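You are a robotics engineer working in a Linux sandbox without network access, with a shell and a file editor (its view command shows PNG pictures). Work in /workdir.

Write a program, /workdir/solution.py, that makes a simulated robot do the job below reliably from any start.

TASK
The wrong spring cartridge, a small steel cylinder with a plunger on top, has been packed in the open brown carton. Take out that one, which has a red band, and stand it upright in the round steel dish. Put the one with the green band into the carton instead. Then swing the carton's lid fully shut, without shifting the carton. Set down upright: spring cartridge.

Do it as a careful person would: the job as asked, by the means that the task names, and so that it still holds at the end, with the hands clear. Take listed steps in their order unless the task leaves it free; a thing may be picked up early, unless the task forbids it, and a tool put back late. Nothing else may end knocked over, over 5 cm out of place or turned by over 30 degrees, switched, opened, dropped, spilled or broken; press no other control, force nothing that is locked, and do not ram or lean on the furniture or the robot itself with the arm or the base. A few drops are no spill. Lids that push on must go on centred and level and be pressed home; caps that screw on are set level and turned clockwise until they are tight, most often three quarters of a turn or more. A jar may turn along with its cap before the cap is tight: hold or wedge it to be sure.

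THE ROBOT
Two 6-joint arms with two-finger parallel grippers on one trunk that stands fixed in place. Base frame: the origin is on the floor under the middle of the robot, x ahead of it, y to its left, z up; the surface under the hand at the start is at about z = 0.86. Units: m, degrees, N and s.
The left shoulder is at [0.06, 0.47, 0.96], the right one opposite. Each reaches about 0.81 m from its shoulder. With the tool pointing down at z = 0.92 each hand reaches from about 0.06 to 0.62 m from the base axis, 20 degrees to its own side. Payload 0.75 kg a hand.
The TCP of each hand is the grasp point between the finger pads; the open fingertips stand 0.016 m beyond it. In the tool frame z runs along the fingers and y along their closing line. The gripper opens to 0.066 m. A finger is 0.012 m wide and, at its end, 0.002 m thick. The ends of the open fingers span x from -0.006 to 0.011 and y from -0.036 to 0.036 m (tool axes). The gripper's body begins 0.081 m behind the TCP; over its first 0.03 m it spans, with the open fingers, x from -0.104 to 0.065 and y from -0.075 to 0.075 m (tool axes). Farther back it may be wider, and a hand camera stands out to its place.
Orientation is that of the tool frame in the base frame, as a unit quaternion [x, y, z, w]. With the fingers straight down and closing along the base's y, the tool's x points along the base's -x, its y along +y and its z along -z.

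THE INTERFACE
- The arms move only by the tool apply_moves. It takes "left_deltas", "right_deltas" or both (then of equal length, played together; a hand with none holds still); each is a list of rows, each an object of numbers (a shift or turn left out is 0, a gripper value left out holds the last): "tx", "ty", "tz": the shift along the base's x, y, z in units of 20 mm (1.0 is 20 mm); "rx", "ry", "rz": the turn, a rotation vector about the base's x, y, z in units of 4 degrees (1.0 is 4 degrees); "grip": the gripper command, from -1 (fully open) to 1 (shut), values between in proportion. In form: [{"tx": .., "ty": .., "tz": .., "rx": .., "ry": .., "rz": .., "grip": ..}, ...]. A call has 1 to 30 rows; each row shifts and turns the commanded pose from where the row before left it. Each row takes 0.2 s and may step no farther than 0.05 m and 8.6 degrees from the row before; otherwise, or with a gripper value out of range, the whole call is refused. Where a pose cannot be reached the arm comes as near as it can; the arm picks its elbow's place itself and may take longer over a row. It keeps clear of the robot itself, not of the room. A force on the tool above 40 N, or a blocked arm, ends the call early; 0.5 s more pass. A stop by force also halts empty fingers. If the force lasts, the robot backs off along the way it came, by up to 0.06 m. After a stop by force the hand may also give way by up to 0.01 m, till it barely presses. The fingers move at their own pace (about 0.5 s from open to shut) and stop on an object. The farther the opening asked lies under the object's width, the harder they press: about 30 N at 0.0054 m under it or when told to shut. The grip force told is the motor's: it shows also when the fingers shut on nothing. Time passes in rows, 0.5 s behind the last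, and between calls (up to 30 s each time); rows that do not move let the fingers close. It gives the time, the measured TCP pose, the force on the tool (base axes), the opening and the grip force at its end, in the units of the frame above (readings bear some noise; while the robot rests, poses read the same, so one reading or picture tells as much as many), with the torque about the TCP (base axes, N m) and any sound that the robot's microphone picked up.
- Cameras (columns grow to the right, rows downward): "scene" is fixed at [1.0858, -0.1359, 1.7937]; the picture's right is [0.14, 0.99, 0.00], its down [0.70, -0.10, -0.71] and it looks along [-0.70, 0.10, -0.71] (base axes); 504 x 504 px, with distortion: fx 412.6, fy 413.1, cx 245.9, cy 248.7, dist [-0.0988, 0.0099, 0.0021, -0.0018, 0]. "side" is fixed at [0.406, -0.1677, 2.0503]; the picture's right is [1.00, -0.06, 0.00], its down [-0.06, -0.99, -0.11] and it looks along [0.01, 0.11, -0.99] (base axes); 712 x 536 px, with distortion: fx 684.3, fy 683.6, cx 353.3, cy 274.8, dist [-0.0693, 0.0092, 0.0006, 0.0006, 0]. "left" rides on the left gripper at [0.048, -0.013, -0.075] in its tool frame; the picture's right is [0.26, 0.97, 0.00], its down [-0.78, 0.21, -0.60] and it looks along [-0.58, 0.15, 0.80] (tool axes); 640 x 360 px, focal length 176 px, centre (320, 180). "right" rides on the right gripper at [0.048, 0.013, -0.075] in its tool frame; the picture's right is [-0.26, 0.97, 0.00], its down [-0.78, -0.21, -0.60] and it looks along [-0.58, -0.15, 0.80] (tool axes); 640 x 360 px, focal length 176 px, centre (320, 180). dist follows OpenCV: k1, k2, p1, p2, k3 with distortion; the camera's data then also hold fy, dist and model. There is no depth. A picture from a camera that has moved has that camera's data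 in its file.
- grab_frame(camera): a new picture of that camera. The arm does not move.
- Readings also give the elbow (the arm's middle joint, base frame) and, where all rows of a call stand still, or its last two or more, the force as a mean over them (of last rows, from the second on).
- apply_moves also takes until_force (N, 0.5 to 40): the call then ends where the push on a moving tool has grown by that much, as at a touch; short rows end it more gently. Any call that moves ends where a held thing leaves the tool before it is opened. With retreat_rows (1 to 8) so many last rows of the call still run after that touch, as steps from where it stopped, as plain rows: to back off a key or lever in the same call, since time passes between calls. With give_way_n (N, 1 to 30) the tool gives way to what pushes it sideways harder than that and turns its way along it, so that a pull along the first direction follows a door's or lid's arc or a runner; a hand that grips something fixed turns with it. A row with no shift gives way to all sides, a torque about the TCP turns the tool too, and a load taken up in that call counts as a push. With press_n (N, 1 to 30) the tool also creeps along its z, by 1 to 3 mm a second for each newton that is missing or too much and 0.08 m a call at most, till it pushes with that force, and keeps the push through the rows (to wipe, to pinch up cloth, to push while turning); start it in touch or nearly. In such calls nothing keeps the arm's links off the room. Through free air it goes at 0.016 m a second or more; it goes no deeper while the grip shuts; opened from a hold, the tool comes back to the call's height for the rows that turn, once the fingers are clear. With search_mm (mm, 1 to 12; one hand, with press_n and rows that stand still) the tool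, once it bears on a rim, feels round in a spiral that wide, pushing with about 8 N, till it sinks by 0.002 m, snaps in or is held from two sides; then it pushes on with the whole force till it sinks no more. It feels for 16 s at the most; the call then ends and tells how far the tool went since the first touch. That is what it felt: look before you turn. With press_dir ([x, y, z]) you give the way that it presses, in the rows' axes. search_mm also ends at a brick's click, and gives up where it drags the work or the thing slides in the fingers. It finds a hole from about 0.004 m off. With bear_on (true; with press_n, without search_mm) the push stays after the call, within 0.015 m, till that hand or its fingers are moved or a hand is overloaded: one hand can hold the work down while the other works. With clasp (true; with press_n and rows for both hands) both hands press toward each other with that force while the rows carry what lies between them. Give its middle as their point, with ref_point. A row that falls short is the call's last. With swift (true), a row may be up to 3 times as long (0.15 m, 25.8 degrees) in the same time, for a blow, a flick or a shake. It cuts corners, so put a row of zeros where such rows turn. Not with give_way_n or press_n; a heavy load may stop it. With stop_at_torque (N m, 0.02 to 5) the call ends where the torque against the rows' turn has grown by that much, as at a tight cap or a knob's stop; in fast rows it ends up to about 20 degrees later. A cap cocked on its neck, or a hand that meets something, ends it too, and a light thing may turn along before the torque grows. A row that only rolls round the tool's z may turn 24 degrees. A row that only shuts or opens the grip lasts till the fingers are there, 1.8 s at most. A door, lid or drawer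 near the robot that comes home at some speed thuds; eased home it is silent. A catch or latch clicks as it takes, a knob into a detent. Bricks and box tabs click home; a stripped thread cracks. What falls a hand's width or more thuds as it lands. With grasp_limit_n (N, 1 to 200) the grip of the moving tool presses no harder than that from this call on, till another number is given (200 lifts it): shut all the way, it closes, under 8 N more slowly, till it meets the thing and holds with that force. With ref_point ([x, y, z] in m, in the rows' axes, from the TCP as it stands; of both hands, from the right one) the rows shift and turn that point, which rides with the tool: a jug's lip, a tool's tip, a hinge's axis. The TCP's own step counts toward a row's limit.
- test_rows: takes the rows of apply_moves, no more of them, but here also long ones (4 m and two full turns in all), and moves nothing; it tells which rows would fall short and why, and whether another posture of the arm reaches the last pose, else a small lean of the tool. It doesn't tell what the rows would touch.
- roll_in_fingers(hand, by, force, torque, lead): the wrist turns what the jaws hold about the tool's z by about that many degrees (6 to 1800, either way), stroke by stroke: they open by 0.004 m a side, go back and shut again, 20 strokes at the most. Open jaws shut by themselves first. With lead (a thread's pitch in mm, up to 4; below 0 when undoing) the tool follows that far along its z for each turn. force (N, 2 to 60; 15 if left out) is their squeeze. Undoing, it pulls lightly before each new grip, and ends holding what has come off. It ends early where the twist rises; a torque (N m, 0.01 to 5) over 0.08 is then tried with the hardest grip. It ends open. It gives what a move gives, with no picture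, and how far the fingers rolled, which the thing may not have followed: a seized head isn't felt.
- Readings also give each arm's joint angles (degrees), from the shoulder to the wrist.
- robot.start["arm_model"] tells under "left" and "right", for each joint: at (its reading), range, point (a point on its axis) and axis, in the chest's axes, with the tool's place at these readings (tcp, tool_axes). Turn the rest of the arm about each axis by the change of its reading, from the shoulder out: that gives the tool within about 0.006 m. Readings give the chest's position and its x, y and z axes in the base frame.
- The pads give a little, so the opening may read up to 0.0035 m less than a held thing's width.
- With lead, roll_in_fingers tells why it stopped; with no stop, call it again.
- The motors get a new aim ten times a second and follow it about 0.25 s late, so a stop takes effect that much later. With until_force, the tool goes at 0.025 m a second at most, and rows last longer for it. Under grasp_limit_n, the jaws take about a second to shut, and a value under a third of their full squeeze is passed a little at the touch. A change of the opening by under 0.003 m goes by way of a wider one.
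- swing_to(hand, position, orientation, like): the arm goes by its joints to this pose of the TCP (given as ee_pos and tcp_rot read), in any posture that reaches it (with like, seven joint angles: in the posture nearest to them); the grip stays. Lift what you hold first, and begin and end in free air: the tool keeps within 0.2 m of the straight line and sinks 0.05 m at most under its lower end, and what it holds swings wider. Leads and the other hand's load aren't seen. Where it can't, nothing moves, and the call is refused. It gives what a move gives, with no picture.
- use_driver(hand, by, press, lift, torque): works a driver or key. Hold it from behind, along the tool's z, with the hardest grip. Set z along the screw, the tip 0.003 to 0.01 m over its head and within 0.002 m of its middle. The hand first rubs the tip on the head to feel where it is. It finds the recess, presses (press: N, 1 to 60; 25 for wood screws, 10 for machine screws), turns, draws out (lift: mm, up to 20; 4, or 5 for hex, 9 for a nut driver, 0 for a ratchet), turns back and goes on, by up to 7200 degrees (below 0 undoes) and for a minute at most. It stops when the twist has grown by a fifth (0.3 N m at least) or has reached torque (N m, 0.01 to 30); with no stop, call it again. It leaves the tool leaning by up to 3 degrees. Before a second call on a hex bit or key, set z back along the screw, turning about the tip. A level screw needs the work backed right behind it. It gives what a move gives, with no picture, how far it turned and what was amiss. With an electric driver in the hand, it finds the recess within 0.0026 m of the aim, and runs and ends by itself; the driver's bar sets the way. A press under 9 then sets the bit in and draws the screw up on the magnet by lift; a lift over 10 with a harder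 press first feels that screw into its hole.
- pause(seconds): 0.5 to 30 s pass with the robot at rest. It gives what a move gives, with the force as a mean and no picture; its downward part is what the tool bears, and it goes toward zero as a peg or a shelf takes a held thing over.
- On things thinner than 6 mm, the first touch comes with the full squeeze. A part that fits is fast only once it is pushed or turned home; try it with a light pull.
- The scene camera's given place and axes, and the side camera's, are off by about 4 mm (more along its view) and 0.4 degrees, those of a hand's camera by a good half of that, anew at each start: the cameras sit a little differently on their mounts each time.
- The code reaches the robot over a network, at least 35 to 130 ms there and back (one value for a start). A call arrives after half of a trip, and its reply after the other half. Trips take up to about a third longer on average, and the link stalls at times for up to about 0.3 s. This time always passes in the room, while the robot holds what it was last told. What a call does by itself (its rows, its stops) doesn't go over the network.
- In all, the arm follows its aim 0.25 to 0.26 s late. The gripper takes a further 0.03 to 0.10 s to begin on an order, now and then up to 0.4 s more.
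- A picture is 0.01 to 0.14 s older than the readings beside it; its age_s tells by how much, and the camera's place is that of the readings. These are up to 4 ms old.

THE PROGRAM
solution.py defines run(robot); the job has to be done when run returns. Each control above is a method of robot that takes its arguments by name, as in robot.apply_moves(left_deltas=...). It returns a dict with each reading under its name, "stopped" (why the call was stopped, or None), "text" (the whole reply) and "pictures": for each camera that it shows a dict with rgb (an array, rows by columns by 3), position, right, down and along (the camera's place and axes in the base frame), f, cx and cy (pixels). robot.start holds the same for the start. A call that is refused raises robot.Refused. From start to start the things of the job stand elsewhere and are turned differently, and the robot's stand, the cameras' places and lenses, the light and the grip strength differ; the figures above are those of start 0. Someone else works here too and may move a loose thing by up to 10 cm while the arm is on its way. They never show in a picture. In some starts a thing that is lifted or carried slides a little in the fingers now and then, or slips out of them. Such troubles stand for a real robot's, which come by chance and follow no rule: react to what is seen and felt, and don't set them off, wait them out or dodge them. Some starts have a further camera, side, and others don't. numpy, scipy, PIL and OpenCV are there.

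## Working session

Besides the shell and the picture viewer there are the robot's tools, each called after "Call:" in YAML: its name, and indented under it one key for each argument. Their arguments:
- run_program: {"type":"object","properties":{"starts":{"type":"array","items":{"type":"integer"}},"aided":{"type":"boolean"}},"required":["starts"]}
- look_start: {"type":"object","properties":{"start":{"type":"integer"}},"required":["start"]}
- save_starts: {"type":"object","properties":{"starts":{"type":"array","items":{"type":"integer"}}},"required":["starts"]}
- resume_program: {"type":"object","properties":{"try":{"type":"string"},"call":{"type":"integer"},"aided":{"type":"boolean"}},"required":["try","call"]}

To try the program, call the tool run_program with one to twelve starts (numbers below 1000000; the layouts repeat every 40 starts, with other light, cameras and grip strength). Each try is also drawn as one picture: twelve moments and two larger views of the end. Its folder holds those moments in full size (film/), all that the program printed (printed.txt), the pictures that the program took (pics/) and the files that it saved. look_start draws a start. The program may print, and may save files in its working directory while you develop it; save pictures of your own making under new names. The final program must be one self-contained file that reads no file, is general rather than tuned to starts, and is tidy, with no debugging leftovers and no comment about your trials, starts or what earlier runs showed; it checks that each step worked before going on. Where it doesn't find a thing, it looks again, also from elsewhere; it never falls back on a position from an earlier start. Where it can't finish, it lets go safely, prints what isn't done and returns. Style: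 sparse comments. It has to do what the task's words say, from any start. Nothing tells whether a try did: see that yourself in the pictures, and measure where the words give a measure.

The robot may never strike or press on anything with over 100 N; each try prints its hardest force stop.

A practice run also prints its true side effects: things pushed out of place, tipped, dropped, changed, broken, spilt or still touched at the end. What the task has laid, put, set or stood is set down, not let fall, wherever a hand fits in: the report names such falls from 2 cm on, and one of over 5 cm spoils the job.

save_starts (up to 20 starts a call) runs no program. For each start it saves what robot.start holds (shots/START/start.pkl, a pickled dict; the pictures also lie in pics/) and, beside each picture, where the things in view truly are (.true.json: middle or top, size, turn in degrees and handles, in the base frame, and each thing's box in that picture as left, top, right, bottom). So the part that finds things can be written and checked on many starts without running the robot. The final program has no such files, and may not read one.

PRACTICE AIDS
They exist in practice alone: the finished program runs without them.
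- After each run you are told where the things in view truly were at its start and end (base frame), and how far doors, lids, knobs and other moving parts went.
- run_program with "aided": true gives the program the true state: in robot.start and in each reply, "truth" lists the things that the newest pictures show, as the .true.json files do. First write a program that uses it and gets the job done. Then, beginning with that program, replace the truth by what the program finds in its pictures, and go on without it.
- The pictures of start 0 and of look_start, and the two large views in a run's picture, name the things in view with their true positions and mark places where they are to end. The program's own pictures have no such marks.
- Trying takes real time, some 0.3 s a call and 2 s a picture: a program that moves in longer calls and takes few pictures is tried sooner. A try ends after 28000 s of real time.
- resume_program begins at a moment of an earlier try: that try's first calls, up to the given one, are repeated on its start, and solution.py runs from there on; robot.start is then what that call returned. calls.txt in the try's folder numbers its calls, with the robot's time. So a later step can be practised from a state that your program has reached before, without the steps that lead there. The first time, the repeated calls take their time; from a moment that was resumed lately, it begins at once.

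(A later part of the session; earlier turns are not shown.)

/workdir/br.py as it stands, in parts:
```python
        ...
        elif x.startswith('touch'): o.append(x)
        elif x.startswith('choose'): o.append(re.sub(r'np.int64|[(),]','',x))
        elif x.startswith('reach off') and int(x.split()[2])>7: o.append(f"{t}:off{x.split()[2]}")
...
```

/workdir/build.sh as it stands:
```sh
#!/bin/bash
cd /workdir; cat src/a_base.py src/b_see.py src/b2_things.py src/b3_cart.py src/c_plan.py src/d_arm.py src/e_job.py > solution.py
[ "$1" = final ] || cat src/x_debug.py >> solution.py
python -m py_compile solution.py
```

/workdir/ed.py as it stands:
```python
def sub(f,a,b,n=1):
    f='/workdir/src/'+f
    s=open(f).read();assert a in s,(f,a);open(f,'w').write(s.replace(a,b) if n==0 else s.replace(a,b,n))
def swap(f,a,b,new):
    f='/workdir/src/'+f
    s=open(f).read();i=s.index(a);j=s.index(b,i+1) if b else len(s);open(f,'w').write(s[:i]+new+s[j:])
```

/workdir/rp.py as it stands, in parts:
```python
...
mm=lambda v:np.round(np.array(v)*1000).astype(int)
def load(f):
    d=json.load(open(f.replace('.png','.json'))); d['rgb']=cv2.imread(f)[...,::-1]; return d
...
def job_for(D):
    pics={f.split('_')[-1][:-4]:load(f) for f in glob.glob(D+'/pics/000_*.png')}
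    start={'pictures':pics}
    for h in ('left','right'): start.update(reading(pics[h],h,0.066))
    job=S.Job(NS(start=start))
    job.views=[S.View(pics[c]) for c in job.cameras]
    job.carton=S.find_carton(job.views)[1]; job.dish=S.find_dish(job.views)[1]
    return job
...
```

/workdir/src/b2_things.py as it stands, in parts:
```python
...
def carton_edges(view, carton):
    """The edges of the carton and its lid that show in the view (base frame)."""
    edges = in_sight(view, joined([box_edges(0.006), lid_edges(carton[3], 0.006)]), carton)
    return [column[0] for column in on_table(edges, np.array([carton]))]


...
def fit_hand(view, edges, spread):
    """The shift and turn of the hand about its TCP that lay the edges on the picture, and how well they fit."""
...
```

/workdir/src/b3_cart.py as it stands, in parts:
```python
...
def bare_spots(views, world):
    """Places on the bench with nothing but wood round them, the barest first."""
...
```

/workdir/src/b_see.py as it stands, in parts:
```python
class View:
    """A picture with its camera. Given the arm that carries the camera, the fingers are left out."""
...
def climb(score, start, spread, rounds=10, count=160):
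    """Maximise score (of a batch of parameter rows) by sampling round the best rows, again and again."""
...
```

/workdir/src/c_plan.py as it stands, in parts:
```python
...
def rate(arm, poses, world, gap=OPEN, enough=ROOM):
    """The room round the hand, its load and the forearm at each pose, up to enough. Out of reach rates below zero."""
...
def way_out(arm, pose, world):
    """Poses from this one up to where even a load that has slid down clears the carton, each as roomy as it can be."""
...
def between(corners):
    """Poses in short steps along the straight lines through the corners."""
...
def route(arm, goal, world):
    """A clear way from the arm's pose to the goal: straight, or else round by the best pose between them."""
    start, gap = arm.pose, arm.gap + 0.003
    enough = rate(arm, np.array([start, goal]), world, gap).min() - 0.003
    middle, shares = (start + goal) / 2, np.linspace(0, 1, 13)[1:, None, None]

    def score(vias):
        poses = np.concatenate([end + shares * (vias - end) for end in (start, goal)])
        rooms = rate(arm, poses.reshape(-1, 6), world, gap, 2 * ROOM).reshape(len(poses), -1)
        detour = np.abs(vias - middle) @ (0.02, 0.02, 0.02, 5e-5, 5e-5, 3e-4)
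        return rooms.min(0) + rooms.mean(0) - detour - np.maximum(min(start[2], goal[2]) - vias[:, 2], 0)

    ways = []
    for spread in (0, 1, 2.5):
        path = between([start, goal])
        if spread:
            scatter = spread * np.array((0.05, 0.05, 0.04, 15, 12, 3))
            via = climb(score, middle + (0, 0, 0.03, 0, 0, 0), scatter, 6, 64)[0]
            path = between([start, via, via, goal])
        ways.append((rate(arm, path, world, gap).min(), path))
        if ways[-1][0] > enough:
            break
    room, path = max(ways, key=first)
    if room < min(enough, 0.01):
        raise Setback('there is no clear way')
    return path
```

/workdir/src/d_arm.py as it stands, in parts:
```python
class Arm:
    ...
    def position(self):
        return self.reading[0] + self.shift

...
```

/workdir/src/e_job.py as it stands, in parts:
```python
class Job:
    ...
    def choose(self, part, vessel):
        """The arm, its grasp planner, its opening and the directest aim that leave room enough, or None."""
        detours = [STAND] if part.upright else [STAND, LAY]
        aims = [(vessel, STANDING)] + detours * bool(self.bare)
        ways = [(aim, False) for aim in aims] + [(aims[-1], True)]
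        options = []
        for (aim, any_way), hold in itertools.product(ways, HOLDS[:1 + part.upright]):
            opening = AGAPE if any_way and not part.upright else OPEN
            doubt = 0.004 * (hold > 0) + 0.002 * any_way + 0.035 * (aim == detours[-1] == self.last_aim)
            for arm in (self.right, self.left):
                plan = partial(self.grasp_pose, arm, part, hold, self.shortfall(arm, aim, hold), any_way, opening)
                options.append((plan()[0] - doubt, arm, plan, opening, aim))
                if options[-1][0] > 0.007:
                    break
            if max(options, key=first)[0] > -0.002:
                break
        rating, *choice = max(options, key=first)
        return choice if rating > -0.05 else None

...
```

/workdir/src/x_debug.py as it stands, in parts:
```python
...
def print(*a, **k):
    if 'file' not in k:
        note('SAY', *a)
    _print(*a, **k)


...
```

```bash
cd /workdir && awk '$1>=68 && $1<=233' runs/064_start727/trace.txt | sed "s/'parts': //; s/'dish': [^]]*], //; s/np.int64//" | grep -v "spots" | cut -c1-170 | head -120; ls *.py | tr '\n' ' '
```

```text
  68.3 #12 call 40 right {[([435, -5, 876], 0), ([315, -242, 873], 0)], 'carton': [450, 50, 0.0], 'lid': 110.1}
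  68.3    at [ 349  -20 1034] want [ 351  -22 1033][13 24  0] dz 4 E [ 3.6  4.5 -5.2] gap 0.0459
  68.3    hand [-2  2 -7] [-0.1 -1.8 -0.7] 0.71
  68.3    cart [433  -6 888] moved [19  2  9] axis [-2.  4. 57.] fit 0.65 red 0.17
  68.3 found red [439  -6 880] [ 0.  0. 10.] 0.65
  68.3    grasp right 0.0 -36 [437  -6 893][-92   4  19]
  68.3    grasp left 0.0 -117 [435   1 892][-27  40 -11]
  68.3    grasp right 0.017 -19 [434  -2 910][ 89  -1 -17]
  68.3    grasp left 0.017 -119 [436   4 909][-28  41 -10]
  68.3    grasp right 0.0 -39 [437  -6 893][-92   4  19]
  68.3    grasp left 0.0 -9 [436  -6 893][-93  10  14]
  68.3    grasp right 0.017 -22 [434  -2 910][ 89  -1 -17]
  68.3    grasp left 0.017 -3 [435  -1 910][ 88  -9 -14]
  68.3    grasp right 0.0 -39 [437  -6 893][-92   4  19]
  68.3    grasp left 0.0 -9 [436  -6 893][-93  10  14]
  68.3    grasp right 0.017 -22 [434  -2 910][ 89  -1 -17]
  68.3    grasp left 0.017 -3 [435  -1 910][ 88  -9 -14]
  68.3    grasp left 0.017 -3 [435  -1 910][ 88  -9 -14]
  68.3 choose ('l', 'head', 'stand', (-3))
  68.3 BEGIN pick
  82.0 grip 0.046 0.0459 [ 300  470 1158]
  82.0    grasp left 0.017 -3 [435  -1 910][ 88  -9 -14]
  82.0    way [435  -1 910][ 88  -9 -14] [ 430   32 1030][ 88  -3 -20] [ 7  9 17 20 20 20 20 20 20]
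  82.0    route right [ 300 -470 1158][0 0 0] 17 20
  86.7    route left [ 430   32 1030][ 88  -3 -20] 25 19
  93.7 #13 call 45 left {[([435, -5, 876], 0), ([315, -242, 873], 0)], 'carton': [450, 50, 0.0], 'lid': 110.1}
  93.7    at [ 433   31 1025] want [ 430   32 1030][ 88  -3 -20] dz 0 E [0. 0. 0.] gap 0.0459
  93.7    hand [-3 -2  2] [-0.7 -0.4  4. ] 0.69
  93.7    cart [439  -3 881] moved [1 2 1] axis [-1.  0. 57.] fit 0.69 red 0.0
  93.7    grasp left 0.017 -3 [437   1 908][ 89  -8 -13]
  93.7    way [437   1 908][ 89  -8 -13] [ 431   40 1028][ 94  -2 -19] [ 5  8 16 20 20 20 20 20 20]
  93.7    route left [ 431   40 1028][ 94  -2 -19] 2 20
  98.1 #14 call 49 left {[([435, -5, 876], 0), ([315, -242, 873], 0)], 'carton': [450, 50, 0.0], 'lid': 110.1}
  98.1    at [432  34 996] want [431  34 998][ 94  -2 -15] dz 2 E [-0.7 -0.4  4. ] gap 0.0459
  98.1    hand [ 0  3 -1] [-0.6 -0.7  0.1] 0.68
  98.1    cart [440  -6 880] moved [ 1 -2  1] axis [-1. -1. 57.] fit 0.71 red 0.0
 104.9 #15 call 55 left {[([435, -5, 876], 0), ([315, -242, 873], 0)], 'carton': [450, 50, 0.0], 'lid': 110.1}
 104.9    at [431  19 948] want [432  19 953][ 94  -2 -15] dz 0 E [-1.4 -1.1  4.1] gap 0.0459
 104.9    hand [-1  1  3] [-0.4  0.2  0. ] 0.69
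 104.9    cart [439  -6 880] moved [-1 -1  1] axis [-2. -1. 57.] fit 0.71 red 0.0
 114.3 #16 call 64 left {[([435, -5, 876], 0), ([315, -242, 873], 0)], 'carton': [450, 50, 0.0], 'lid': 110.1}
 114.3    at [437  -2 905] want [436  -2 908][ 89  -8 -13] dz 3 E [-1.8 -0.9  4.1] gap 0.0459
 114.3    hand [-1 -2  3] [-0.7 -0.1 -2.2] 0.7
 114.3    cart [448  -7 876] moved [ 9 -1 -3] axis [ 0. -4. 57.] fit 0.14 red 0.0
 114.3 SAY Trying again: the cartridge is out of sight.
 114.3 BEGIN survey
 114.3    way [436  -2 908][ 89  -8 -13] [ 431   29 1028][ 84  -2 -21] [ 3  7 17 20 20 20 20 20 20]
 128.2    route left [ 300  470 1158][0 0 0] 27 19
 134.6 #17 call 77 scene {[([435, -5, 876], 0), ([315, -242, 873], 0)], 'carton': [450, 50, 0.0], 'lid': 110.1}
 134.6 #18 call 78 side {[([435, -5, 876], 0), ([315, -242, 873], 0)], 'carton': [450, 50, 0.0], 'lid': 110.1}
 134.6 carton [441  46] [ -0.4 110. ] 0.75
 134.6 dish [ 444 -208] 0.84
 134.6    route right [ 354  -22 1026][11 32  0] 17 20
 141.7 #19 call 81 right {[([435, -5, 876], 0), ([315, -242, 873], 0)], 'carton': [450, 50, 0.0], 'lid': 110.1}
 141.7    at [ 354  -20 1026] want [ 354  -22 1026][11 32  0] dz -3 E [ 3.6  2.6 -5.9] gap 0.0459
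 141.7    hand [-10 -11  -1] [0.8 0.1 0.9] 0.71
 141.7    cart [435  -3 883] moved [-4  3  4] axis [ 0.  3. 57.] fit 0.67 red 0.19
 141.7 found red [438  -2 880] [ 0.  0. 10.] 0.67
 141.7    grasp right 0.0 -37 [434  -2 892][-92   5  18]
 141.7    grasp left 0.0 -149 [435  -2 893][-92  12  14]
 141.7    grasp right 0.017 -31 [433   3 909][ 89  -2 -17]
 141.7    grasp left 0.017 -154 [437   9 908][-30  42  -8]
 141.7    grasp right 0.0 -40 [434  -2 892][-92   5  18]
 141.7    grasp left 0.0 -10 [435  -2 893][-93  12  14]
 141.7    grasp right 0.017 -34 [433   3 909][ 89  -2 -17]
 141.7    grasp left 0.017 -7 [435  -2 910][-94  13  15]
 141.7    grasp right 0.0 -40 [434  -2 892][-92   5  18]
 141.7    grasp left 0.0 -10 [435  -2 893][-93  12  14]
 141.7    grasp right 0.017 -34 [433   3 909][ 89  -2 -17]
 141.7    grasp left 0.017 -7 [435  -2 910][-94  13  15]
 141.7    grasp left 0.0 -10 [435  -2 893][-93  12  14]
 141.7 choose ('l', 'body', 'stand', (-10))
 141.7 BEGIN pick
 156.0 grip 0.046 0.0459 [ 299  471 1159]
 156.0    grasp left 0.0 -10 [435  -2 893][-93  12  14]
 156.0    way [435  -2 893][-93  12  14] [ 431   43 1028][-98   3  16] [ 3  6  9 17 20 20 20 20 20 20]
 156.0    route right [ 300 -470 1158][0 0 0] 17 20
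 160.6    route left [ 431   43 1028][-98   3  16] 22 20
 166.2 #20 call 85 left {[([435, -5, 876], 0), ([315, -242, 873], 0)], 'carton': [450, 50, 0.0], 'lid': 110.1}
 166.2    at [ 432   46 1024] want [ 431   43 1028][-98   3  16] dz 6 E [-2.5 -0.9  1.9] gap 0.0459
 166.2    hand [-6 26 -2] [-2.7  0.  -3.6] 0.52
 166.2    cart [434 -15 882] moved [ -4 -13   2] axis [-1.  2. 57.] fit 0.61 red 0.15
 166.2    grasp left 0.0 -18 [433 -14 892][-52  25   0]
 166.2    way [433 -14 892][-52  25   0] [ 415   11 1027][-37  22   0] [-2  1  4 13 20 20 20 20 20 20]
 166.2    route left [ 415   11 1027][-37  22   0] 14 19
 174.4 #21 call 89 left {[([435, -5, 876], 0), ([315, -242, 873], 0)], 'carton': [450, 50, 0.0], 'lid': 110.1}
 174.4    at [420   8 983] want [420   7 982][-37  22   0] dz 4 E [-5.2 -0.8 -1.6] gap 0.0459
 174.4    hand [-1 -8 -3] [-0.1 -0.3  1.1] 0.51
 174.4    cart [438 -13 878] moved [ 4  4 -1] axis [-2.  3. 57.] fit 0.79 red 0.32
 182.0 #22 call 96 left {[([435, -7, 876], 0), ([315, -242, 873], 0)], 'carton': [449, 48, 1.0], 'lid': 120.4}
 182.0    at [426  11 936] want [426   9 937][-42  22   0] dz 1 E [-5.3 -1.1 -0.6] gap 0.0459
 182.0    hand [ 6 -3 -3] [1.9 0.2 1.9] 0.62
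 182.0    cart [437  -9 875] moved [-1  3 -4] axis [-2.  0. 57.] fit 0.67 red 0.43
 193.6 #23 call 107 left {[([436, -15, 877], 2), ([315, -242, 873], 0)], 'carton': [449, 39, 3.0], 'lid': 134.7}
 193.6    at [434  -8 895] want [434  -6 892][-52  25   0] dz 1 E [-3.3 -1.1  1.4] gap 0.0459
 193.6    hand [-1  1  0] [-0.2  2.5 -1. ] 0.69
 193.6    cart [436 -15 879] moved [ 1 -6  0] axis [ 1. -1. 57.] fit 0.7 red 0.43
 198.5    reach off 6 [3 0 5] [435 -12 892][-52  25   0]
 202.5 #24 call 116 left {[([436, -17, 878], 4), ([315, -242, 873], 0)], 'carton': [448, 35, 3.0], 'lid': 136.0}
 202.5    at [436 -10 896] want [435 -12 892][-52  25   0] dz 2 E [-3.4  1.5  0.5] gap 0.0459
 202.5    hand [ 3  3 -1] [-2.5  0.3 -0.2] 0.67
 202.5    cart [436 -17 879] moved [-1 -3  0] axis [ 0. -0. 57.] fit 0.69 red 0.4
 211.6 #25 call 125 left {[([435, -20, 881], 10), ([315, -242, 873], 0)], 'carton': [448, 27, 3.0], 'lid': 136.4}
 211.6    at [432 -16 895] want [434 -15 892][-52  25   0] dz 0 E [-5.9  1.8  0.2] gap 0.0459
 211.6    hand [-3  5  1] [-2.1 -0.   0.9] 0.57
 211.6    cart [435 -22 882] moved [-1 -4  3] axis [ 0. -3. 57.] fit 0.69 red 0.41
 213.9 grip 0 0.0211 [432 -16 893]
 213.9 BEGIN put
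 213.9    drop stand 17 [266 -80 890][-52  27   0]
 213.9    drop stand 17 [266 -80 890][-52  27   0]
 213.9    way [266 -80 890][-52  27   0] [ 276  -61 1055][-52  27   0] [20 20 20 20 20 20 20 20 20 20 20 20]
 213.9    way [434 -15 892][-52  25   0] [ 398   33 1057][-47  19   2] [-4  3  9 16 20 20 20 20 20 20 20 20]
 219.0    reach off 5 [ 1 -2 -5] [427  -5 907][-47  22  -2]
 230.4    route left [ 276  -61 1055][-52  27   0] 7 20
 232.4 #26 call 141 left {[([280, -62, 1039], 5), ([315, -242, 873], 0)], 'carton': [446, 29, 6.0], 'lid': 175.0}
 232.4    at [ 275  -60 1050] want [ 276  -61 1055][-52  27   0] dz -2 E [-8.1  1.7  1.1] gap 0.0211
 232.4    cart [ 280  -65 1035] moved [1 0 0] axis [-1.  3. 57.] fit 0.62 red 0.61
 232.4    drop stand 17 [266 -81 891][-50  23   0]
 232.4    way [266 -81 891][-50  23   0] [ 263  -49 1056][-50  23   0] [20 20 20 20 20 20 20 20 20 20 20 20]
 232.4    route left [ 263  -49 1056][-50  23   0] 2 20
br.py cam.py chk.py common.py crop.py ed.py geo.py grip.py head.py mh.py mont.py mv.py rp.py solution.py summ.py t_5.py t_620.py t_674.py t_725.py t_725b.py t_725c.py t_all.py t_b5.py t_bare.py t_blob.py t_c.py t_cal.py t_ch.py t_cling.py t_corner.py t_cov.py t_cov2.py t_cov3.py t_dish.py t_disp.py t_f.py t_feas.py t_fg.py t_fg2.py t_fg3.py t_fg4.py t_fit.py t_fr.py t_glob.py t_hand.py t_hd.py t_last.py t_lay.py t_ld.py t_lid.py t_lid2.py t_ls.py t_m.py t_m620.py t_map.py t_map2.py t_map3.py t_mc.py t_mc2.py t_nom.py t_ov.py t_plan.py t_rank.py t_rt.py t_show.py t_sl2.py t_sl3.py t_slip.py t_span.py t_tw.py t_vp.py t_when.py t_wide.py t_wide2.py t_z.py t_z2.py vw.py z.py 
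```

View /workdir/runs/064_start727/film.png

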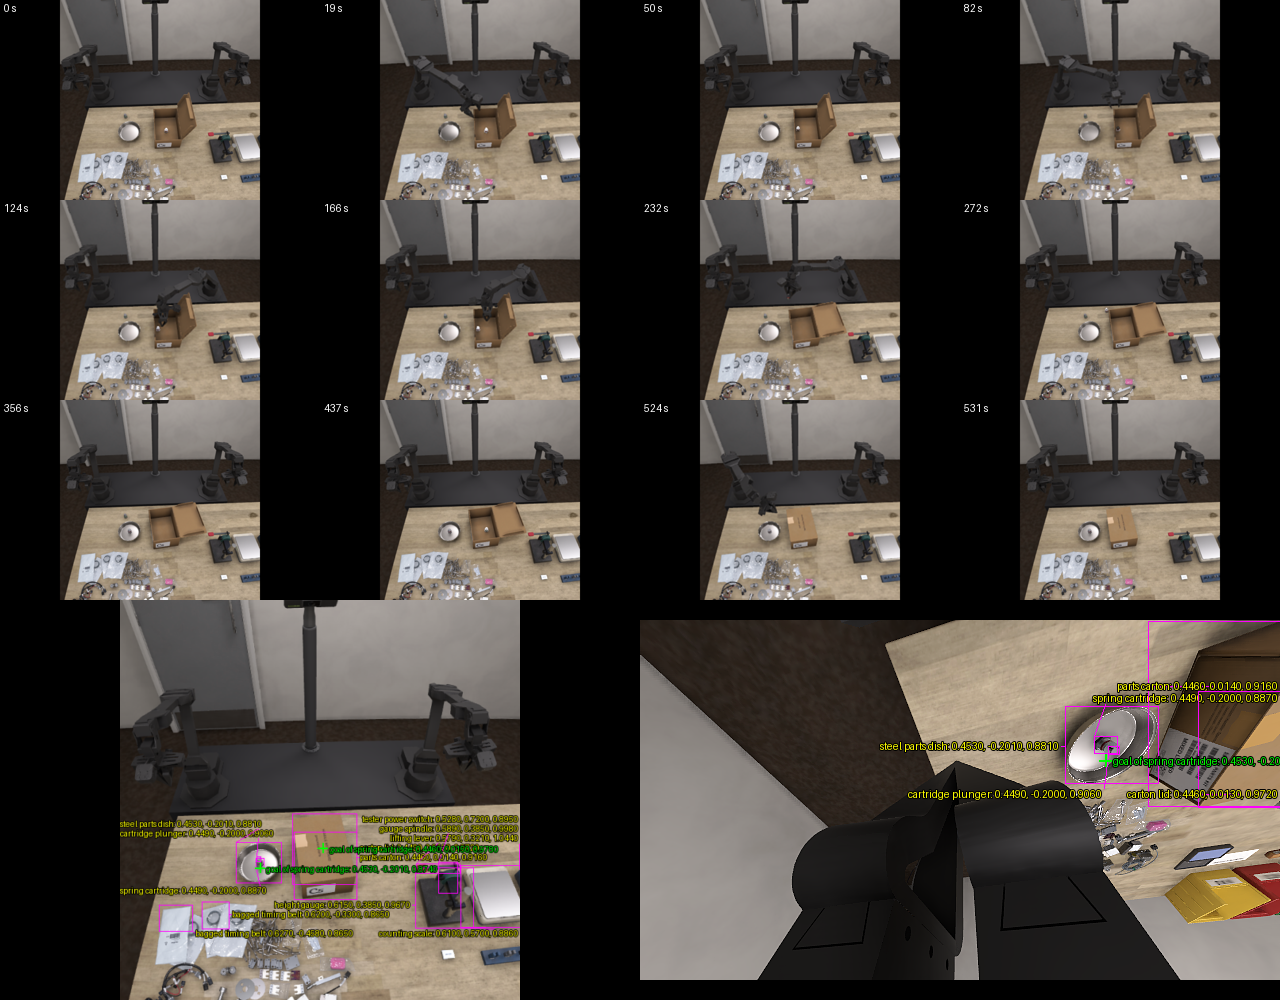

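```bash
cd /workdir && cat vw.py; sed -n '/^def fit_hand/,/^def /p;/^def hidden_by_carton/,/^def /p;/^def carton_edges/,/^def /p' solution.py; cat src/b_see.py | sed -n 1,140p
```

```text
from common import *
# python vw.py RUN cols scale idx...
def load(run):
    L=pickle.load(open(glob.glob('/workdir/runs/%03d_start%s'%(int(run.split('_')[0]),(run+'_*').split('_')[1]))[0]+'/log.pkl','rb'))
    for l in L: l['picture']['rgb']=cv2.imdecode(l['picture']['rgb'],1)
    return L
if __name__=='__main__':
    L=load(sys.argv[1]);ims=[];k=float(sys.argv[3])
    for i in map(int,sys.argv[4:]):
        l=L[i];im=cv2.resize(((l['picture']['rgb'][...,::-1]/255)**0.75*255).astype(np.uint8),None,fx=k,fy=k,interpolation=cv2.INTER_CUBIC)
        for P in l['fits']:
            for p in P.reshape(-1,2)[::2]:
                if abs(p).max()<5000: cv2.circle(im,tuple(((p+0.5)*k-0.5).round().astype(int).tolist()),1,(0,255,255),-1)
        cv2.putText(im,f"{i%len(L)} t{l['t']:.0f}",(5,18),0,0.6,(0,0,255),2);ims.append(im)
    tile(ims,int(sys.argv[2]))
def hidden_by_carton(points, eye, lid):
    """Which points (carton frame) the walls or the lid hide from the eye."""
    x, y, z = HX - CARD / 2, HY - CARD / 2, HIGH - 0.001
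    faces = [((-x, s * y, -CARD), (2 * x, 0, 0), (0, 0, z + CARD)) for s in (-1, 1)]
    faces += [((s * x, -y, -CARD), (0, 2 * y, 0), (0, 0, z + CARD)) for s in (-1, 1)]
    hinge = lid_point(-x, 0, lid, 0.001)
    faces.append((hinge, (2 * x, 0, 0), lid_point(-x, LID - CARD, lid, 0.001) - hinge))
    rays = eye - points
    hidden = np.zeros(rays.shape[:-1], bool)
    for corner, a, b in np.array(faces, float):
        normal = np.cross(a, b)
        share = (corner - points) @ normal / (rays @ normal + 1e-12)
        hit = points + share[..., None] * rays - corner
        within = np.maximum(abs(hit @ a / (a @ a) - 0.5), abs(hit @ b / (b @ b) - 0.5)) < 0.5
        hidden |= (share > 0) & (share < 1) & within
    return hidden


def box_edges(spacing):
def carton_edges(view, carton):
    """The edges of the carton and its lid that show in the view (base frame)."""
    edges = in_sight(view, joined([box_edges(0.006), lid_edges(carton[3], 0.006)]), carton)
    return [column[0] for column in on_table(edges, np.array([carton]))]


def open_lid(views, carton):
def fit_hand(view, edges, spread):
    """The shift and turn of the hand about its TCP that lay the edges on the picture, and how well they fit."""
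    pivot = view.position - view.tcp

    def scorer(guess, blur):
        def unmoved(rows):
            back = Rotation.from_rotvec(rows[:, 3:], degrees=True).as_matrix()
            return (edges[0] - view.position - rows[:, None, :3]) @ back + view.position, edges[1] @ back

        count = max(view.sees(unmoved(guess[None])[0]).sum(), 30)
        return lambda rows: (view.match(*unmoved(rows), blur).sum(1) / count
                             - 0.002 * ((rows / spread) ** 2).sum(1))

    spread = np.array(spread)
    row = np.zeros(6)
    for blur, share, count in ((5, 1, 400), (2, 0.35, 160), (0.7, 0.12, 120)):
        row, fit = climb(scorer(row, blur), row, share * spread, 10, count)
    spun = Rotation.from_rotvec(row[3:], degrees=True).as_matrix()
    return row[:3] + pivot - spun @ pivot, spun, fit


def across(axis):
class View:
    """A picture with its camera. Given the arm that carries the camera, the fingers are left out."""

    def __init__(self, picture, arm=None):
        self.rgb = np.asarray(picture['rgb'])[..., :3].astype(np.float32) / 255
        self.position = np.array(picture['position'], float)
        self.axes = np.array([picture['right'], picture['down'], picture['along']], float)
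        self.focal = np.array([picture['f'], picture.get('fy') or picture['f']])
        self.centre = np.array([picture['cx'], picture['cy']])
        self.dist = picture.get('dist')
        self.free = np.ones(self.rgb.shape[:2], np.float32)
        self.redness, self.fields = self.tones(0.5)[..., 1].copy(), {}
        if arm is not None:
            self.tcp = arm.position - arm.shift
            self.move(arm.shift, arm.twist)
            self.position += arm.axes @ arm.mount
            for piece in finger_pieces(arm.gap):
                outline = self.pixels(piece @ arm.axes.T + arm.position)
                cv2.fillConvexPoly(self.free, cv2.convexHull(outline.round().astype(np.int32)), 0)
            self.free = cv2.erode(self.free, np.ones((9, 9)))

    def move(self, shift, twist):
        """Shift the camera, and turn it about the TCP."""
        self.position = self.tcp + shift + twist @ (self.position - self.tcp)
        self.tcp, self.axes = self.tcp + shift, self.axes @ twist.T

    def pixels(self, points):
        local = ((points - self.position).reshape(-1, 3) @ self.axes.T).reshape(np.shape(points))
        flat = local[..., :2] / np.maximum(local[..., 2:], 1e-3)
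        if self.dist is not None:
            k1, k2, p1, p2, k3 = self.dist
            x, y = flat[..., 0], flat[..., 1]
            r2 = np.minimum(x * x + y * y, 2)
            gain = 1 + r2 * (k1 + r2 * (k2 + r2 * k3))
            flat = np.stack([x * gain + 2 * p1 * x * y + p2 * (r2 + 2 * x * x),
                             y * gain + 2 * p2 * x * y + p1 * (r2 + 2 * y * y)], -1)
        return flat * self.focal + self.centre

    def sample(self, image, pixels):
        flat = np.clip(pixels, -50, 5000).astype(np.float32).reshape(-1, pixels.shape[-2], 2)
        values = np.concatenate([cv2.remap(image, flat[i:i + 30000], None, cv2.INTER_LINEAR)
                                 for i in range(0, len(flat), 30000)])
        return values.reshape(pixels.shape[:-1] + image.shape[2:])

    def tones(self, blur=0.6):
        """Log brightness, red against green, and yellow against blue."""
        r, g, b = cv2.split(np.log(cv2.GaussianBlur(self.rgb, (0, 0), blur) + 0.12))
        return cv2.merge([(r + g + b) / 3, r - g, (r + g) / 2 - b])

    def field(self, blur):
        """Edge strength, saturating toward 1, as a vector at twice the edge's angle."""
        if blur not in self.fields:
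            tones = self.tones() * np.float32([1, 2.5, 2])
            gx, gy = (cv2.Scharr(tones, cv2.CV_32F, *order, scale=1 / 32) for order in ((1, 0), (0, 1)))
            xx, yy, xy = (gx * gx).sum(-1), (gy * gy).sum(-1), (gx * gy).sum(-1)
            size = np.sqrt(xx + yy) + 1e-6
            scale = cv2.erode(self.free, np.ones((5, 5))) / (size * (size + 0.06))
            field = cv2.merge([(yy - xx) * scale, -2 * xy * scale])
            self.fields[blur] = cv2.GaussianBlur(field, (0, 0), blur) * (1 + blur / 2) if blur else field
        return self.fields[blur]

    def match(self, points, directions, blur):
        """How well the picture's edges run through the points along the directions (-1 to 1 each)."""
        pixels = self.pixels(points)
        dx, dy = np.moveaxis(unit(self.pixels(points + 0.001 * directions) - pixels), -1, 0)
        field = self.sample(self.field(blur), pixels)
        return field[..., 0] * (dx * dx - dy * dy) + field[..., 1] * 2 * dx * dy

    def sees(self, points):
        return self.sample(self.free, self.pixels(points).reshape(1, -1, 2)).reshape(np.shape(points)[:-1]) > 0.99


def finger_pieces(gap):
    """Corners of convex pieces that cover the fingers in the hand camera's picture (tool frame)."""
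    rings = ((-75, -2, 18, 26), (-53, -14, 27, 25), (-47, -12, 27, 25), (-33, -9, 18, 20), (15, -3, 9, 2))
    return [np.array([(x, side * (gap * 500 + y), z) for z, low, high, thick in pair
                      for x in (low, high) for y in (0.5, thick + 1)]) / 1000
            for side in (-1, 1) for pair in zip(rings, rings[1:])]


def climb(score, start, spread, rounds=10, count=160):
    """Maximise score (of a batch of parameter rows) by sampling round the best rows, again and again."""
    random = np.random.default_rng(0)
    mean = best = np.array(start, float)
    shape = np.diag(np.array(spread, float))
    for _ in range(rounds):
        trials = mean + random.standard_normal((count, len(shape))) @ shape
        trials[0] = best
        scores = score(trials)
        elite = trials[np.argsort(-scores)[:count // 8]]
        shape = (elite - mean) / np.sqrt(len(elite))
        best, mean = elite[0], elite.mean(0)
    return best, float(scores.max())


def line_points(corners, spacing):
    """Points and directions along a chain of corners."""
    points, directions = [], []
    for a, b in zip(np.array(corners[:-1], float), np.array(corners[1:], float)):
        count = max(2, round(np.linalg.norm(b - a) / spacing))
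        points.append(a + np.outer((np.arange(count) + 0.5) / count, b - a))
        directions.append(np.tile(unit(b - a), (count, 1)))
    return np.vstack(points), np.vstack(directions)


def ring_points(radius, height, count):
    angles = np.arange(count) * 2 * np.pi / count
    cos, sin = np.cos(angles), np.sin(angles)
    return np.c_[radius * cos, radius * sin, np.full(count, height)], np.c_[-sin, cos, 0 * cos]


def joined(parts):
    return tuple(np.vstack(column) for column in zip(*parts))
```

```bash
cd /workdir && python vw.py 64_727 2 1 15 16 20 21; grep -h "   hand \[" runs/0[3-6]*/trace.txt | awk '{print $NF}' | python -c "
import sys,numpy as np
a=np.array([float(x) for x in sys.stdin]);print(len(a),np.histogram(a,np.arange(0.3,0.9,0.05)))"
```

```text
2149 (array([  4,  13,  37,  84, 112,  95, 180, 328, 429, 420, 299, 106]), array([0.3 , 0.35, 0.4 , 0.45, 0.5 , 0.55, 0.6 , 0.65, 0.7 , 0.75, 0.8 ,
       0.85, 0.9 ]))
```

View /workdir/v/a.png

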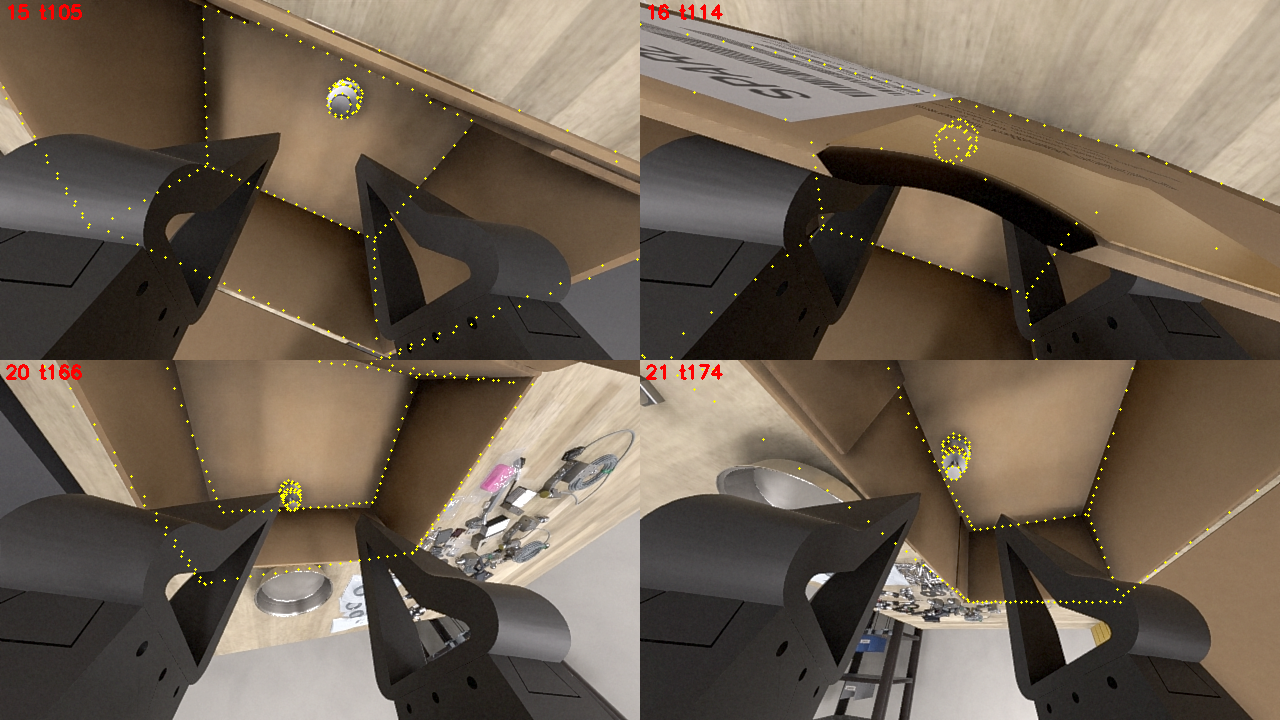

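```bash
cd /workdir && nproc && cat > t_725d.py <<'E'
from rp import *
from multiprocessing import Pool
D='runs/063_start725'
job=job_for(D)
job.bare=S.bare_spots(job.views,job)
job.carton=np.array([.553,.042,-.25,110])
job.left.twist=R.from_rotvec([-4.1,-.5,1.8],degrees=True).as_matrix(); job.left.shift=np.array([0,0,-.002])
job.left.gap=.046
job.colour='red'
pt=lambda p:f'{mm(p[:3])}{p[3:].round().astype(int)}'
def one(o):
    job.parts={'green':NS(middle=np.array([.357,-.235,.876]),axis=S.UP,upright=True),'red':NS(middle=np.array([.553+o[0],.042+o[1],.879]),axis=S.UP,upright=True)}
    c=job.choose(job.parts['red'],'dish')
    if not c: return f'{o} none'
    arm,plan=c[0],c[1]
    r,p=plan(); w=S.way_out(arm,p,job)
    try: q=S.route(arm,w[-1],job); q=(len(q),mm(S.rate(arm,q,job).min()))
    except Exception as e: q=e
    return f'{o} {arm.hand} {plan.args[2]} {mm(r)} {pt(p)} {pt(w[-1])} {mm(S.rate(arm,w,job))} {q}'
with Pool(4) as P:
    for s in P.map(one,[(x,y) for x in (-.083,-.087,-.091,-.095) for y in (0,.004,.008)]): print(s)
E
OMP_NUM_THREADS=1 OPENBLAS_NUM_THREADS=1 python t_725d.py
```

```text
2
(-0.083, 0) left 0.017 -31 [470  42 909][ 0 10 -2] [ 484   32 1029][-20  28  -6] [-4 -1  3 12 19 20 20 20 20] (29, np.int64(20))
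(-0.083, 0.004) left 0.017 -33 [470  46 909][ 0 11 -1] [ 470   44 1029][-30  23  -3] [-5 -2  4 12 19 20 20 20 20] there is no clear way
(-0.083, 0.008) left 0.017 -34 [470  50 909][ 0 11  1] [ 482   44 1029][-25  26   1] [-5 -3  2 10 19 20 20 20 20] (27, np.int64(11))
(-0.087, 0) left 0.017 -40 [467  42 909][ 0  9 -4] [ 472   35 1029][-25  24  -8] [-6 -3  0  9 18 20 20 20 20] there is no clear way
(-0.087, 0.004) left 0.017 -41 [468  47 909][ 0  9 -1] [ 482   39 1029][-25  27  -3] [-6 -2  3  9 19 20 20 20 20] (32, np.int64(19))
(-0.087, 0.008) left 0.017 -44 [468  50 909][ 0 10  1] [ 477   45 1029][-30  25   1] [-7 -3  2 10 18 20 20 20 20] there is no clear way
(-0.091, 0) left 0.017 -45 [463  42 909][ 0  6 -4] [ 471   35 1029][-25  24  -6] [-8 -4  1  9 18 20 20 20 20] (44, np.int64(11))
(-0.091, 0.004) none
(-0.091, 0.008) none
(-0.095, 0) none
(-0.095, 0.004) none
(-0.095, 0.008) none
```

```bash
cd /workdir && python - <<'E'
from ed import *
sub('c_plan.py','''    for spread in (0, 1, 2.5):
        path = between([start, goal])
        if spread:
            scatter = spread * np.array((0.05, 0.05, 0.04, 15, 12, 3))
            via = climb(score, middle + (0, 0, 0.03, 0, 0, 0), scatter, 6, 64)[0]
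''','''    for centre, spread in ((middle, 0), (middle, 1), (middle, 2.5), (goal, 1.5), (start, 1.5)):
        path = between([start, goal])
        if spread:
            scatter = spread * np.array((0.05, 0.05, 0.04, 15, 12, 3))
            via = climb(score, centre + (0, 0, 0.03, 0, 0, 0), scatter, 6, 64)[0]
''')
sub('e_job.py',"return choice if rating > -0.05 else None","return choice if rating > -0.07 else None")
E
./build.sh final; OMP_NUM_THREADS=1 OPENBLAS_NUM_THREADS=1 python t_725d.py
```

```text
(-0.083, 0) left 0.017 -31 [470  42 909][ 0 10 -2] [ 484   32 1029][-20  28  -6] [-4 -1  3 12 19 20 20 20 20] (29, np.int64(20))
(-0.083, 0.004) left 0.017 -33 [470  46 909][ 0 11 -1] [ 470   44 1029][-30  23  -3] [-5 -2  4 12 19 20 20 20 20] (23, np.int64(20))
(-0.083, 0.008) left 0.017 -34 [470  50 909][ 0 11  1] [ 482   44 1029][-25  26   1] [-5 -3  2 10 19 20 20 20 20] (23, np.int64(19))
(-0.087, 0) left 0.017 -40 [467  42 909][ 0  9 -4] [ 472   35 1029][-25  24  -8] [-6 -3  0  9 18 20 20 20 20] (24, np.int64(19))
(-0.087, 0.004) left 0.017 -41 [468  47 909][ 0  9 -1] [ 482   39 1029][-25  27  -3] [-6 -2  3  9 19 20 20 20 20] (32, np.int64(19))
(-0.087, 0.008) left 0.017 -44 [468  50 909][ 0 10  1] [ 477   45 1029][-30  25   1] [-7 -3  2 10 18 20 20 20 20] (28, np.int64(19))
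(-0.091, 0) left 0.017 -45 [463  42 909][ 0  6 -4] [ 471   35 1029][-25  24  -6] [-8 -4  1  9 18 20 20 20 20] (25, np.int64(19))
(-0.091, 0.004) left 0.017 -49 [463  47 909][-2 10 -3] [ 474   42 1029][-27  25  -1] [-10  -3   3  12  19  20  20  20  20] (26, np.int64(19))
(-0.091, 0.008) left 0.017 -48 [463  50 909][-2  8  0] [ 483   42 1029][-22  26  -2] [-10  -4  -2   8  17  20  20  20  20] (22, np.int64(19))
(-0.095, 0) left 0.0 -58 [460  43 892][ 1  2 -5] [ 480   29 1027][-19  26 -11] [-11 -10  -5   1   9  17  20  20  20  20] (23, np.int64(20))
(-0.095, 0.004) left 0.017 -53 [459  47 909][-1  6 -3] [ 476   38 1029][-26  24  -7] [-10  -4  -1   7  15  19  20  20  20] (26, np.int64(19))
(-0.095, 0.008) left 0.017 -51 [459  51 909][ 0  7 -1] [ 447   35 1029][-5 25 -3] [-10  -6  -2   0   2  11  19  20  20] (35, np.int64(20))
```

```bash
cd /workdir && cat > t_ms.py <<'E'
# single start against several starts of fit_hand, on logged views of the carton
from rp import *
import vw,os,re
from multiprocessing import Pool
def one(D):
    out=[]
    try:
        job=job_for(D); L=pickle.load(open(D+'/log.pkl','rb'))
    except Exception as e: return out
    rng=np.random.default_rng(1)
    n=0
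    for i,l in enumerate(L):
        if 'arm' not in l or 'carton' not in l['truth'] or l['truth'].get('lid',0)<100: continue
        a=l['arm']; c=l['truth']['carton']; carton=np.array([c[0]/1000,c[1]/1000,c[2],l['truth']['lid']])
        if not (np.abs(a.position[:2]-carton[:2])<(0.12,0.09)).all() or a.position[2]<1.01: continue
        if l['camera']=='right' and rng.random()<0.7: continue
        a.mount=getattr(job,l['camera']).mount
        pic=dict(l['picture'],rgb=cv2.imdecode(l['picture']['rgb'],1))
        v=S.View(pic,a); carton[:2]+=rng.normal(0,0.004,2)
        e=S.carton_edges(v,carton)
        r=[S.fit_hand(v,e,np.array(S.WIDE)*k) for k in (1,0.4,0.7)]
        out.append((D[5:],i,l['camera'],[(mm(s).tolist(),round(f,2)) for s,t,f in r]))
        n+=1
        if n>=4: break
    return out
Ds=[d[:-8] for d in sorted(glob.glob('runs/0[3-6]*/log.pkl'))][::-1][:45]
print(len(Ds))
with Pool(2) as P:
    res=sum(P.map(one,Ds,1),[])
pickle.dump(res,open('ms.pkl','wb'))
print(len(res))
for r in res:
    f=[x[1] for x in r[3]]
    if max(f)-min(f)>0.04 or f[0]<0.58: print(r)
E
time OMP_NUM_THREADS=1 OPENBLAS_NUM_THREADS=1 timeout 400 python t_ms.py
```

```text
45
106
('064_start727', 12, 'right', [([0, 0, -8], 0.7), ([-1, 1, -5], 0.64), ([0, 0, -7], 0.69)])
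('064_start727', 13, 'left', [([-4, 0, 2], 0.7), ([-5, -1, 1], 0.65), ([-5, 0, 1], 0.69)])
('064_start727', 20, 'left', [([-10, 19, -2], 0.53), ([-2, 0, -1], 0.74), ([-2, 0, -1], 0.76)])
('052_start647', 45, 'right', [([-7, 3, 7], 0.58), ([-3, -4, 0], 0.68), ([-4, 2, 3], 0.67)])
('052_start642', 32, 'right', [([7, -11, -5], 0.65), ([7, -10, -4], 0.6), ([7, -11, -5], 0.64)])
('052_start640', 4, 'right', [([0, 12, 3], 0.62), ([1, 3, -1], 0.65), ([0, 12, 2], 0.61)])
('051_start649', 29, 'right', [([-10, 6, 5], 0.61), ([5, -3, 0], 0.66), ([1, -3, 0], 0.67)])
('051_start649', 33, 'right', [([2, -5, -3], 0.55), ([0, -3, -1], 0.54), ([2, -5, -2], 0.55)])
('051_start648', 13, 'right', [([-14, 5, 9], 0.69), ([-2, -3, 1], 0.77), ([-8, 1, 6], 0.73)])
('051_start642', 43, 'right', [([14, -19, -5], 0.59), ([14, -19, -5], 0.52), ([10, -18, -7], 0.59)])
('051_start642', 44, 'right', [([5, -15, -6], 0.59), ([2, -7, -4], 0.54), ([5, -14, -5], 0.57)])
('051_start641', 20, 'left', [([23, -4, 2], 0.77), ([16, -2, 1], 0.75), ([19, -4, 3], 0.79)])
('050_start640', 6, 'right', [([1, 3, 0], 0.66), ([1, 3, 0], 0.66), ([1, 11, 3], 0.62)])
('050_start640', 24, 'right', [([6, -2, 8], 0.82), ([4, -2, 7], 0.77), ([5, -2, 8], 0.82)])
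('046_start648', 14, 'right', [([5, -1, 4], 0.66), ([-3, 6, -1], 0.58), ([2, -4, 4], 0.6)])
('046_start648', 48, 'right', [([3, -9, 8], 0.78), ([2, -9, 7], 0.73), ([2, -9, 7], 0.77)])
('046_start641', 13, 'right', [([-8, 4, -2], 0.73), ([-7, 1, 0], 0.7), ([-7, 5, -1], 0.74)])
('046_start641', 14, 'left', [([-16, 8, 6], 0.87), ([-14, 7, 5], 0.83), ([-16, 7, 6], 0.86)])
('046_start640', 17, 'right', [([1, 6, -3], 0.74), ([1, 0, -3], 0.65), ([1, 0, -2], 0.68)])
('046_start640', 23, 'right', [([9, 0, 0], 0.61), ([6, 3, -4], 0.64), ([6, 3, -4], 0.66)])
('040_start639', 10, 'right', [([1, 3, 4], 0.85), ([5, 4, 2], 0.78), ([2, 1, 3], 0.84)])
real	2m14.440s
user	4m17.544s
sys	0m4.892s
```

```bash
cd /workdir && cat > t_ms2.py <<'E'
from rp import *
from multiprocessing import Pool
import inspect as I
src=I.getsource(S.fit_hand).replace('def fit_hand(view, edges, spread):','def fit2(view, edges, spread, stages):').replace('((5, 1, 400), (2, 0.35, 160), (0.7, 0.12, 120))','stages')
exec(src,S.__dict__)
ST=[((5, 1, 400), (2, 0.35, 160), (0.7, 0.12, 120)),((5, .3, 200), (2, 0.35, 160), (0.7, 0.12, 120)),((2, 0.35, 160), (0.7, 0.12, 120)),((2, 0.5, 300), (0.7, 0.12, 120))]
res=pickle.load(open('ms.pkl','rb'))
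cases=[r for r in res if max(x[1] for x in r[3])-r[3][0][1]>0.015]
def one(r):
    D='runs/'+r[0]; job=job_for(D); l=pickle.load(open(D+'/log.pkl','rb'))[r[1]]
    a=l['arm']; c=l['truth']['carton']; a.mount=getattr(job,l['camera']).mount
    v=S.View(dict(l['picture'],rgb=cv2.imdecode(l['picture']['rgb'],1)),a); out=[]
    rng=np.random.default_rng(r[1])
    for k in range(3):
        carton=np.array([c[0]/1000,c[1]/1000,c[2],l['truth']['lid']]); carton[:2]+=rng.normal(0,0.004,2)
        e=S.carton_edges(v,carton)
        out.append([round(S.fit2(v,e,S.WIDE,s)[2],2) for s in ST])
    return r[:2],out
with Pool(2) as P:
    A=[]
    for k,o in P.map(one,cases,1): print(k,o); A+=o
A=np.array(A); best=A.max(1)
for j in range(4): print(j,(best-np.maximum(A[:,0],A[:,j])).mean().round(4),((best-np.maximum(A[:,0],A[:,j]))>0.025).sum(),len(A))
E
time OMP_NUM_THREADS=1 OPENBLAS_NUM_THREADS=1 timeout 400 python t_ms2.py
```

```text
('064_start727', 4) [[0.66, 0.68, 0.67, 0.67], [0.66, 0.68, 0.68, 0.67], [0.65, 0.67, 0.67, 0.67]]
('064_start727', 20) [[0.53, 0.76, 0.76, 0.76], [0.53, 0.76, 0.76, 0.76], [0.53, 0.76, 0.76, 0.76]]
('052_start647', 45) [[0.58, 0.64, 0.67, 0.67], [0.58, 0.58, 0.67, 0.67], [0.58, 0.65, 0.67, 0.67]]
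('052_start641', 4) [[0.68, 0.67, 0.68, 0.68], [0.66, 0.69, 0.69, 0.69], [0.68, 0.68, 0.68, 0.68]]
('052_start640', 4) [[0.62, 0.66, 0.67, 0.67], [0.67, 0.63, 0.67, 0.67], [0.62, 0.62, 0.66, 0.66]]
('051_start649', 29) [[0.6, 0.61, 0.67, 0.68], [0.61, 0.61, 0.67, 0.68], [0.61, 0.67, 0.67, 0.68]]
('051_start649', 37) [[0.58, 0.68, 0.68, 0.68], [0.68, 0.68, 0.67, 0.67], [0.68, 0.67, 0.68, 0.67]]
('051_start648', 13) [[0.68, 0.74, 0.71, 0.73], [0.74, 0.79, 0.79, 0.79], [0.68, 0.79, 0.78, 0.79]]
('051_start641', 13) [[0.79, 0.76, 0.73, 0.73], [0.79, 0.79, 0.79, 0.79], [0.77, 0.79, 0.76, 0.79]]
('051_start641', 20) [[0.82, 0.81, 0.86, 0.86], [0.8, 0.85, 0.85, 0.86], [0.81, 0.85, 0.84, 0.84]]
('050_start646', 25) [[0.73, 0.73, 0.78, 0.78], [0.73, 0.73, 0.78, 0.74], [0.73, 0.73, 0.78, 0.78]]
('050_start641', 6) [[0.68, 0.68, 0.7, 0.7], [0.68, 0.68, 0.7, 0.68], [0.68, 0.68, 0.7, 0.7]]
('050_start641', 24) [[0.73, 0.74, 0.79, 0.79], [0.72, 0.72, 0.8, 0.78], [0.72, 0.72, 0.79, 0.79]]
('046_start640', 6) [[0.64, 0.68, 0.66, 0.68], [0.65, 0.65, 0.66, 0.65], [0.67, 0.67, 0.67, 0.67]]
('046_start640', 23) [[0.42, 0.66, 0.66, 0.66], [0.6, 0.66, 0.67, 0.66], [0.6, 0.66, 0.66, 0.66]]
('045_start641', 6) [[0.68, 0.71, 0.71, 0.71], [0.68, 0.68, 0.71, 0.68], [0.68, 0.68, 0.71, 0.71]]
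('042_start667', 30) [[0.67, 0.7, 0.69, 0.69], [0.67, 0.67, 0.67, 0.67], [0.68, 0.68, 0.68, 0.73]]
('040_start636', 27) [[0.67, 0.67, 0.67, 0.67], [0.63, 0.67, 0.67, 0.67], [0.67, 0.67, 0.67, 0.66]]
0 0.0535 35 54
1 0.0172 15 54
2 0.0037 2 54
3 0.0033 2 54
real	0m59.477s
user	1m54.412s
sys	0m1.618s
```

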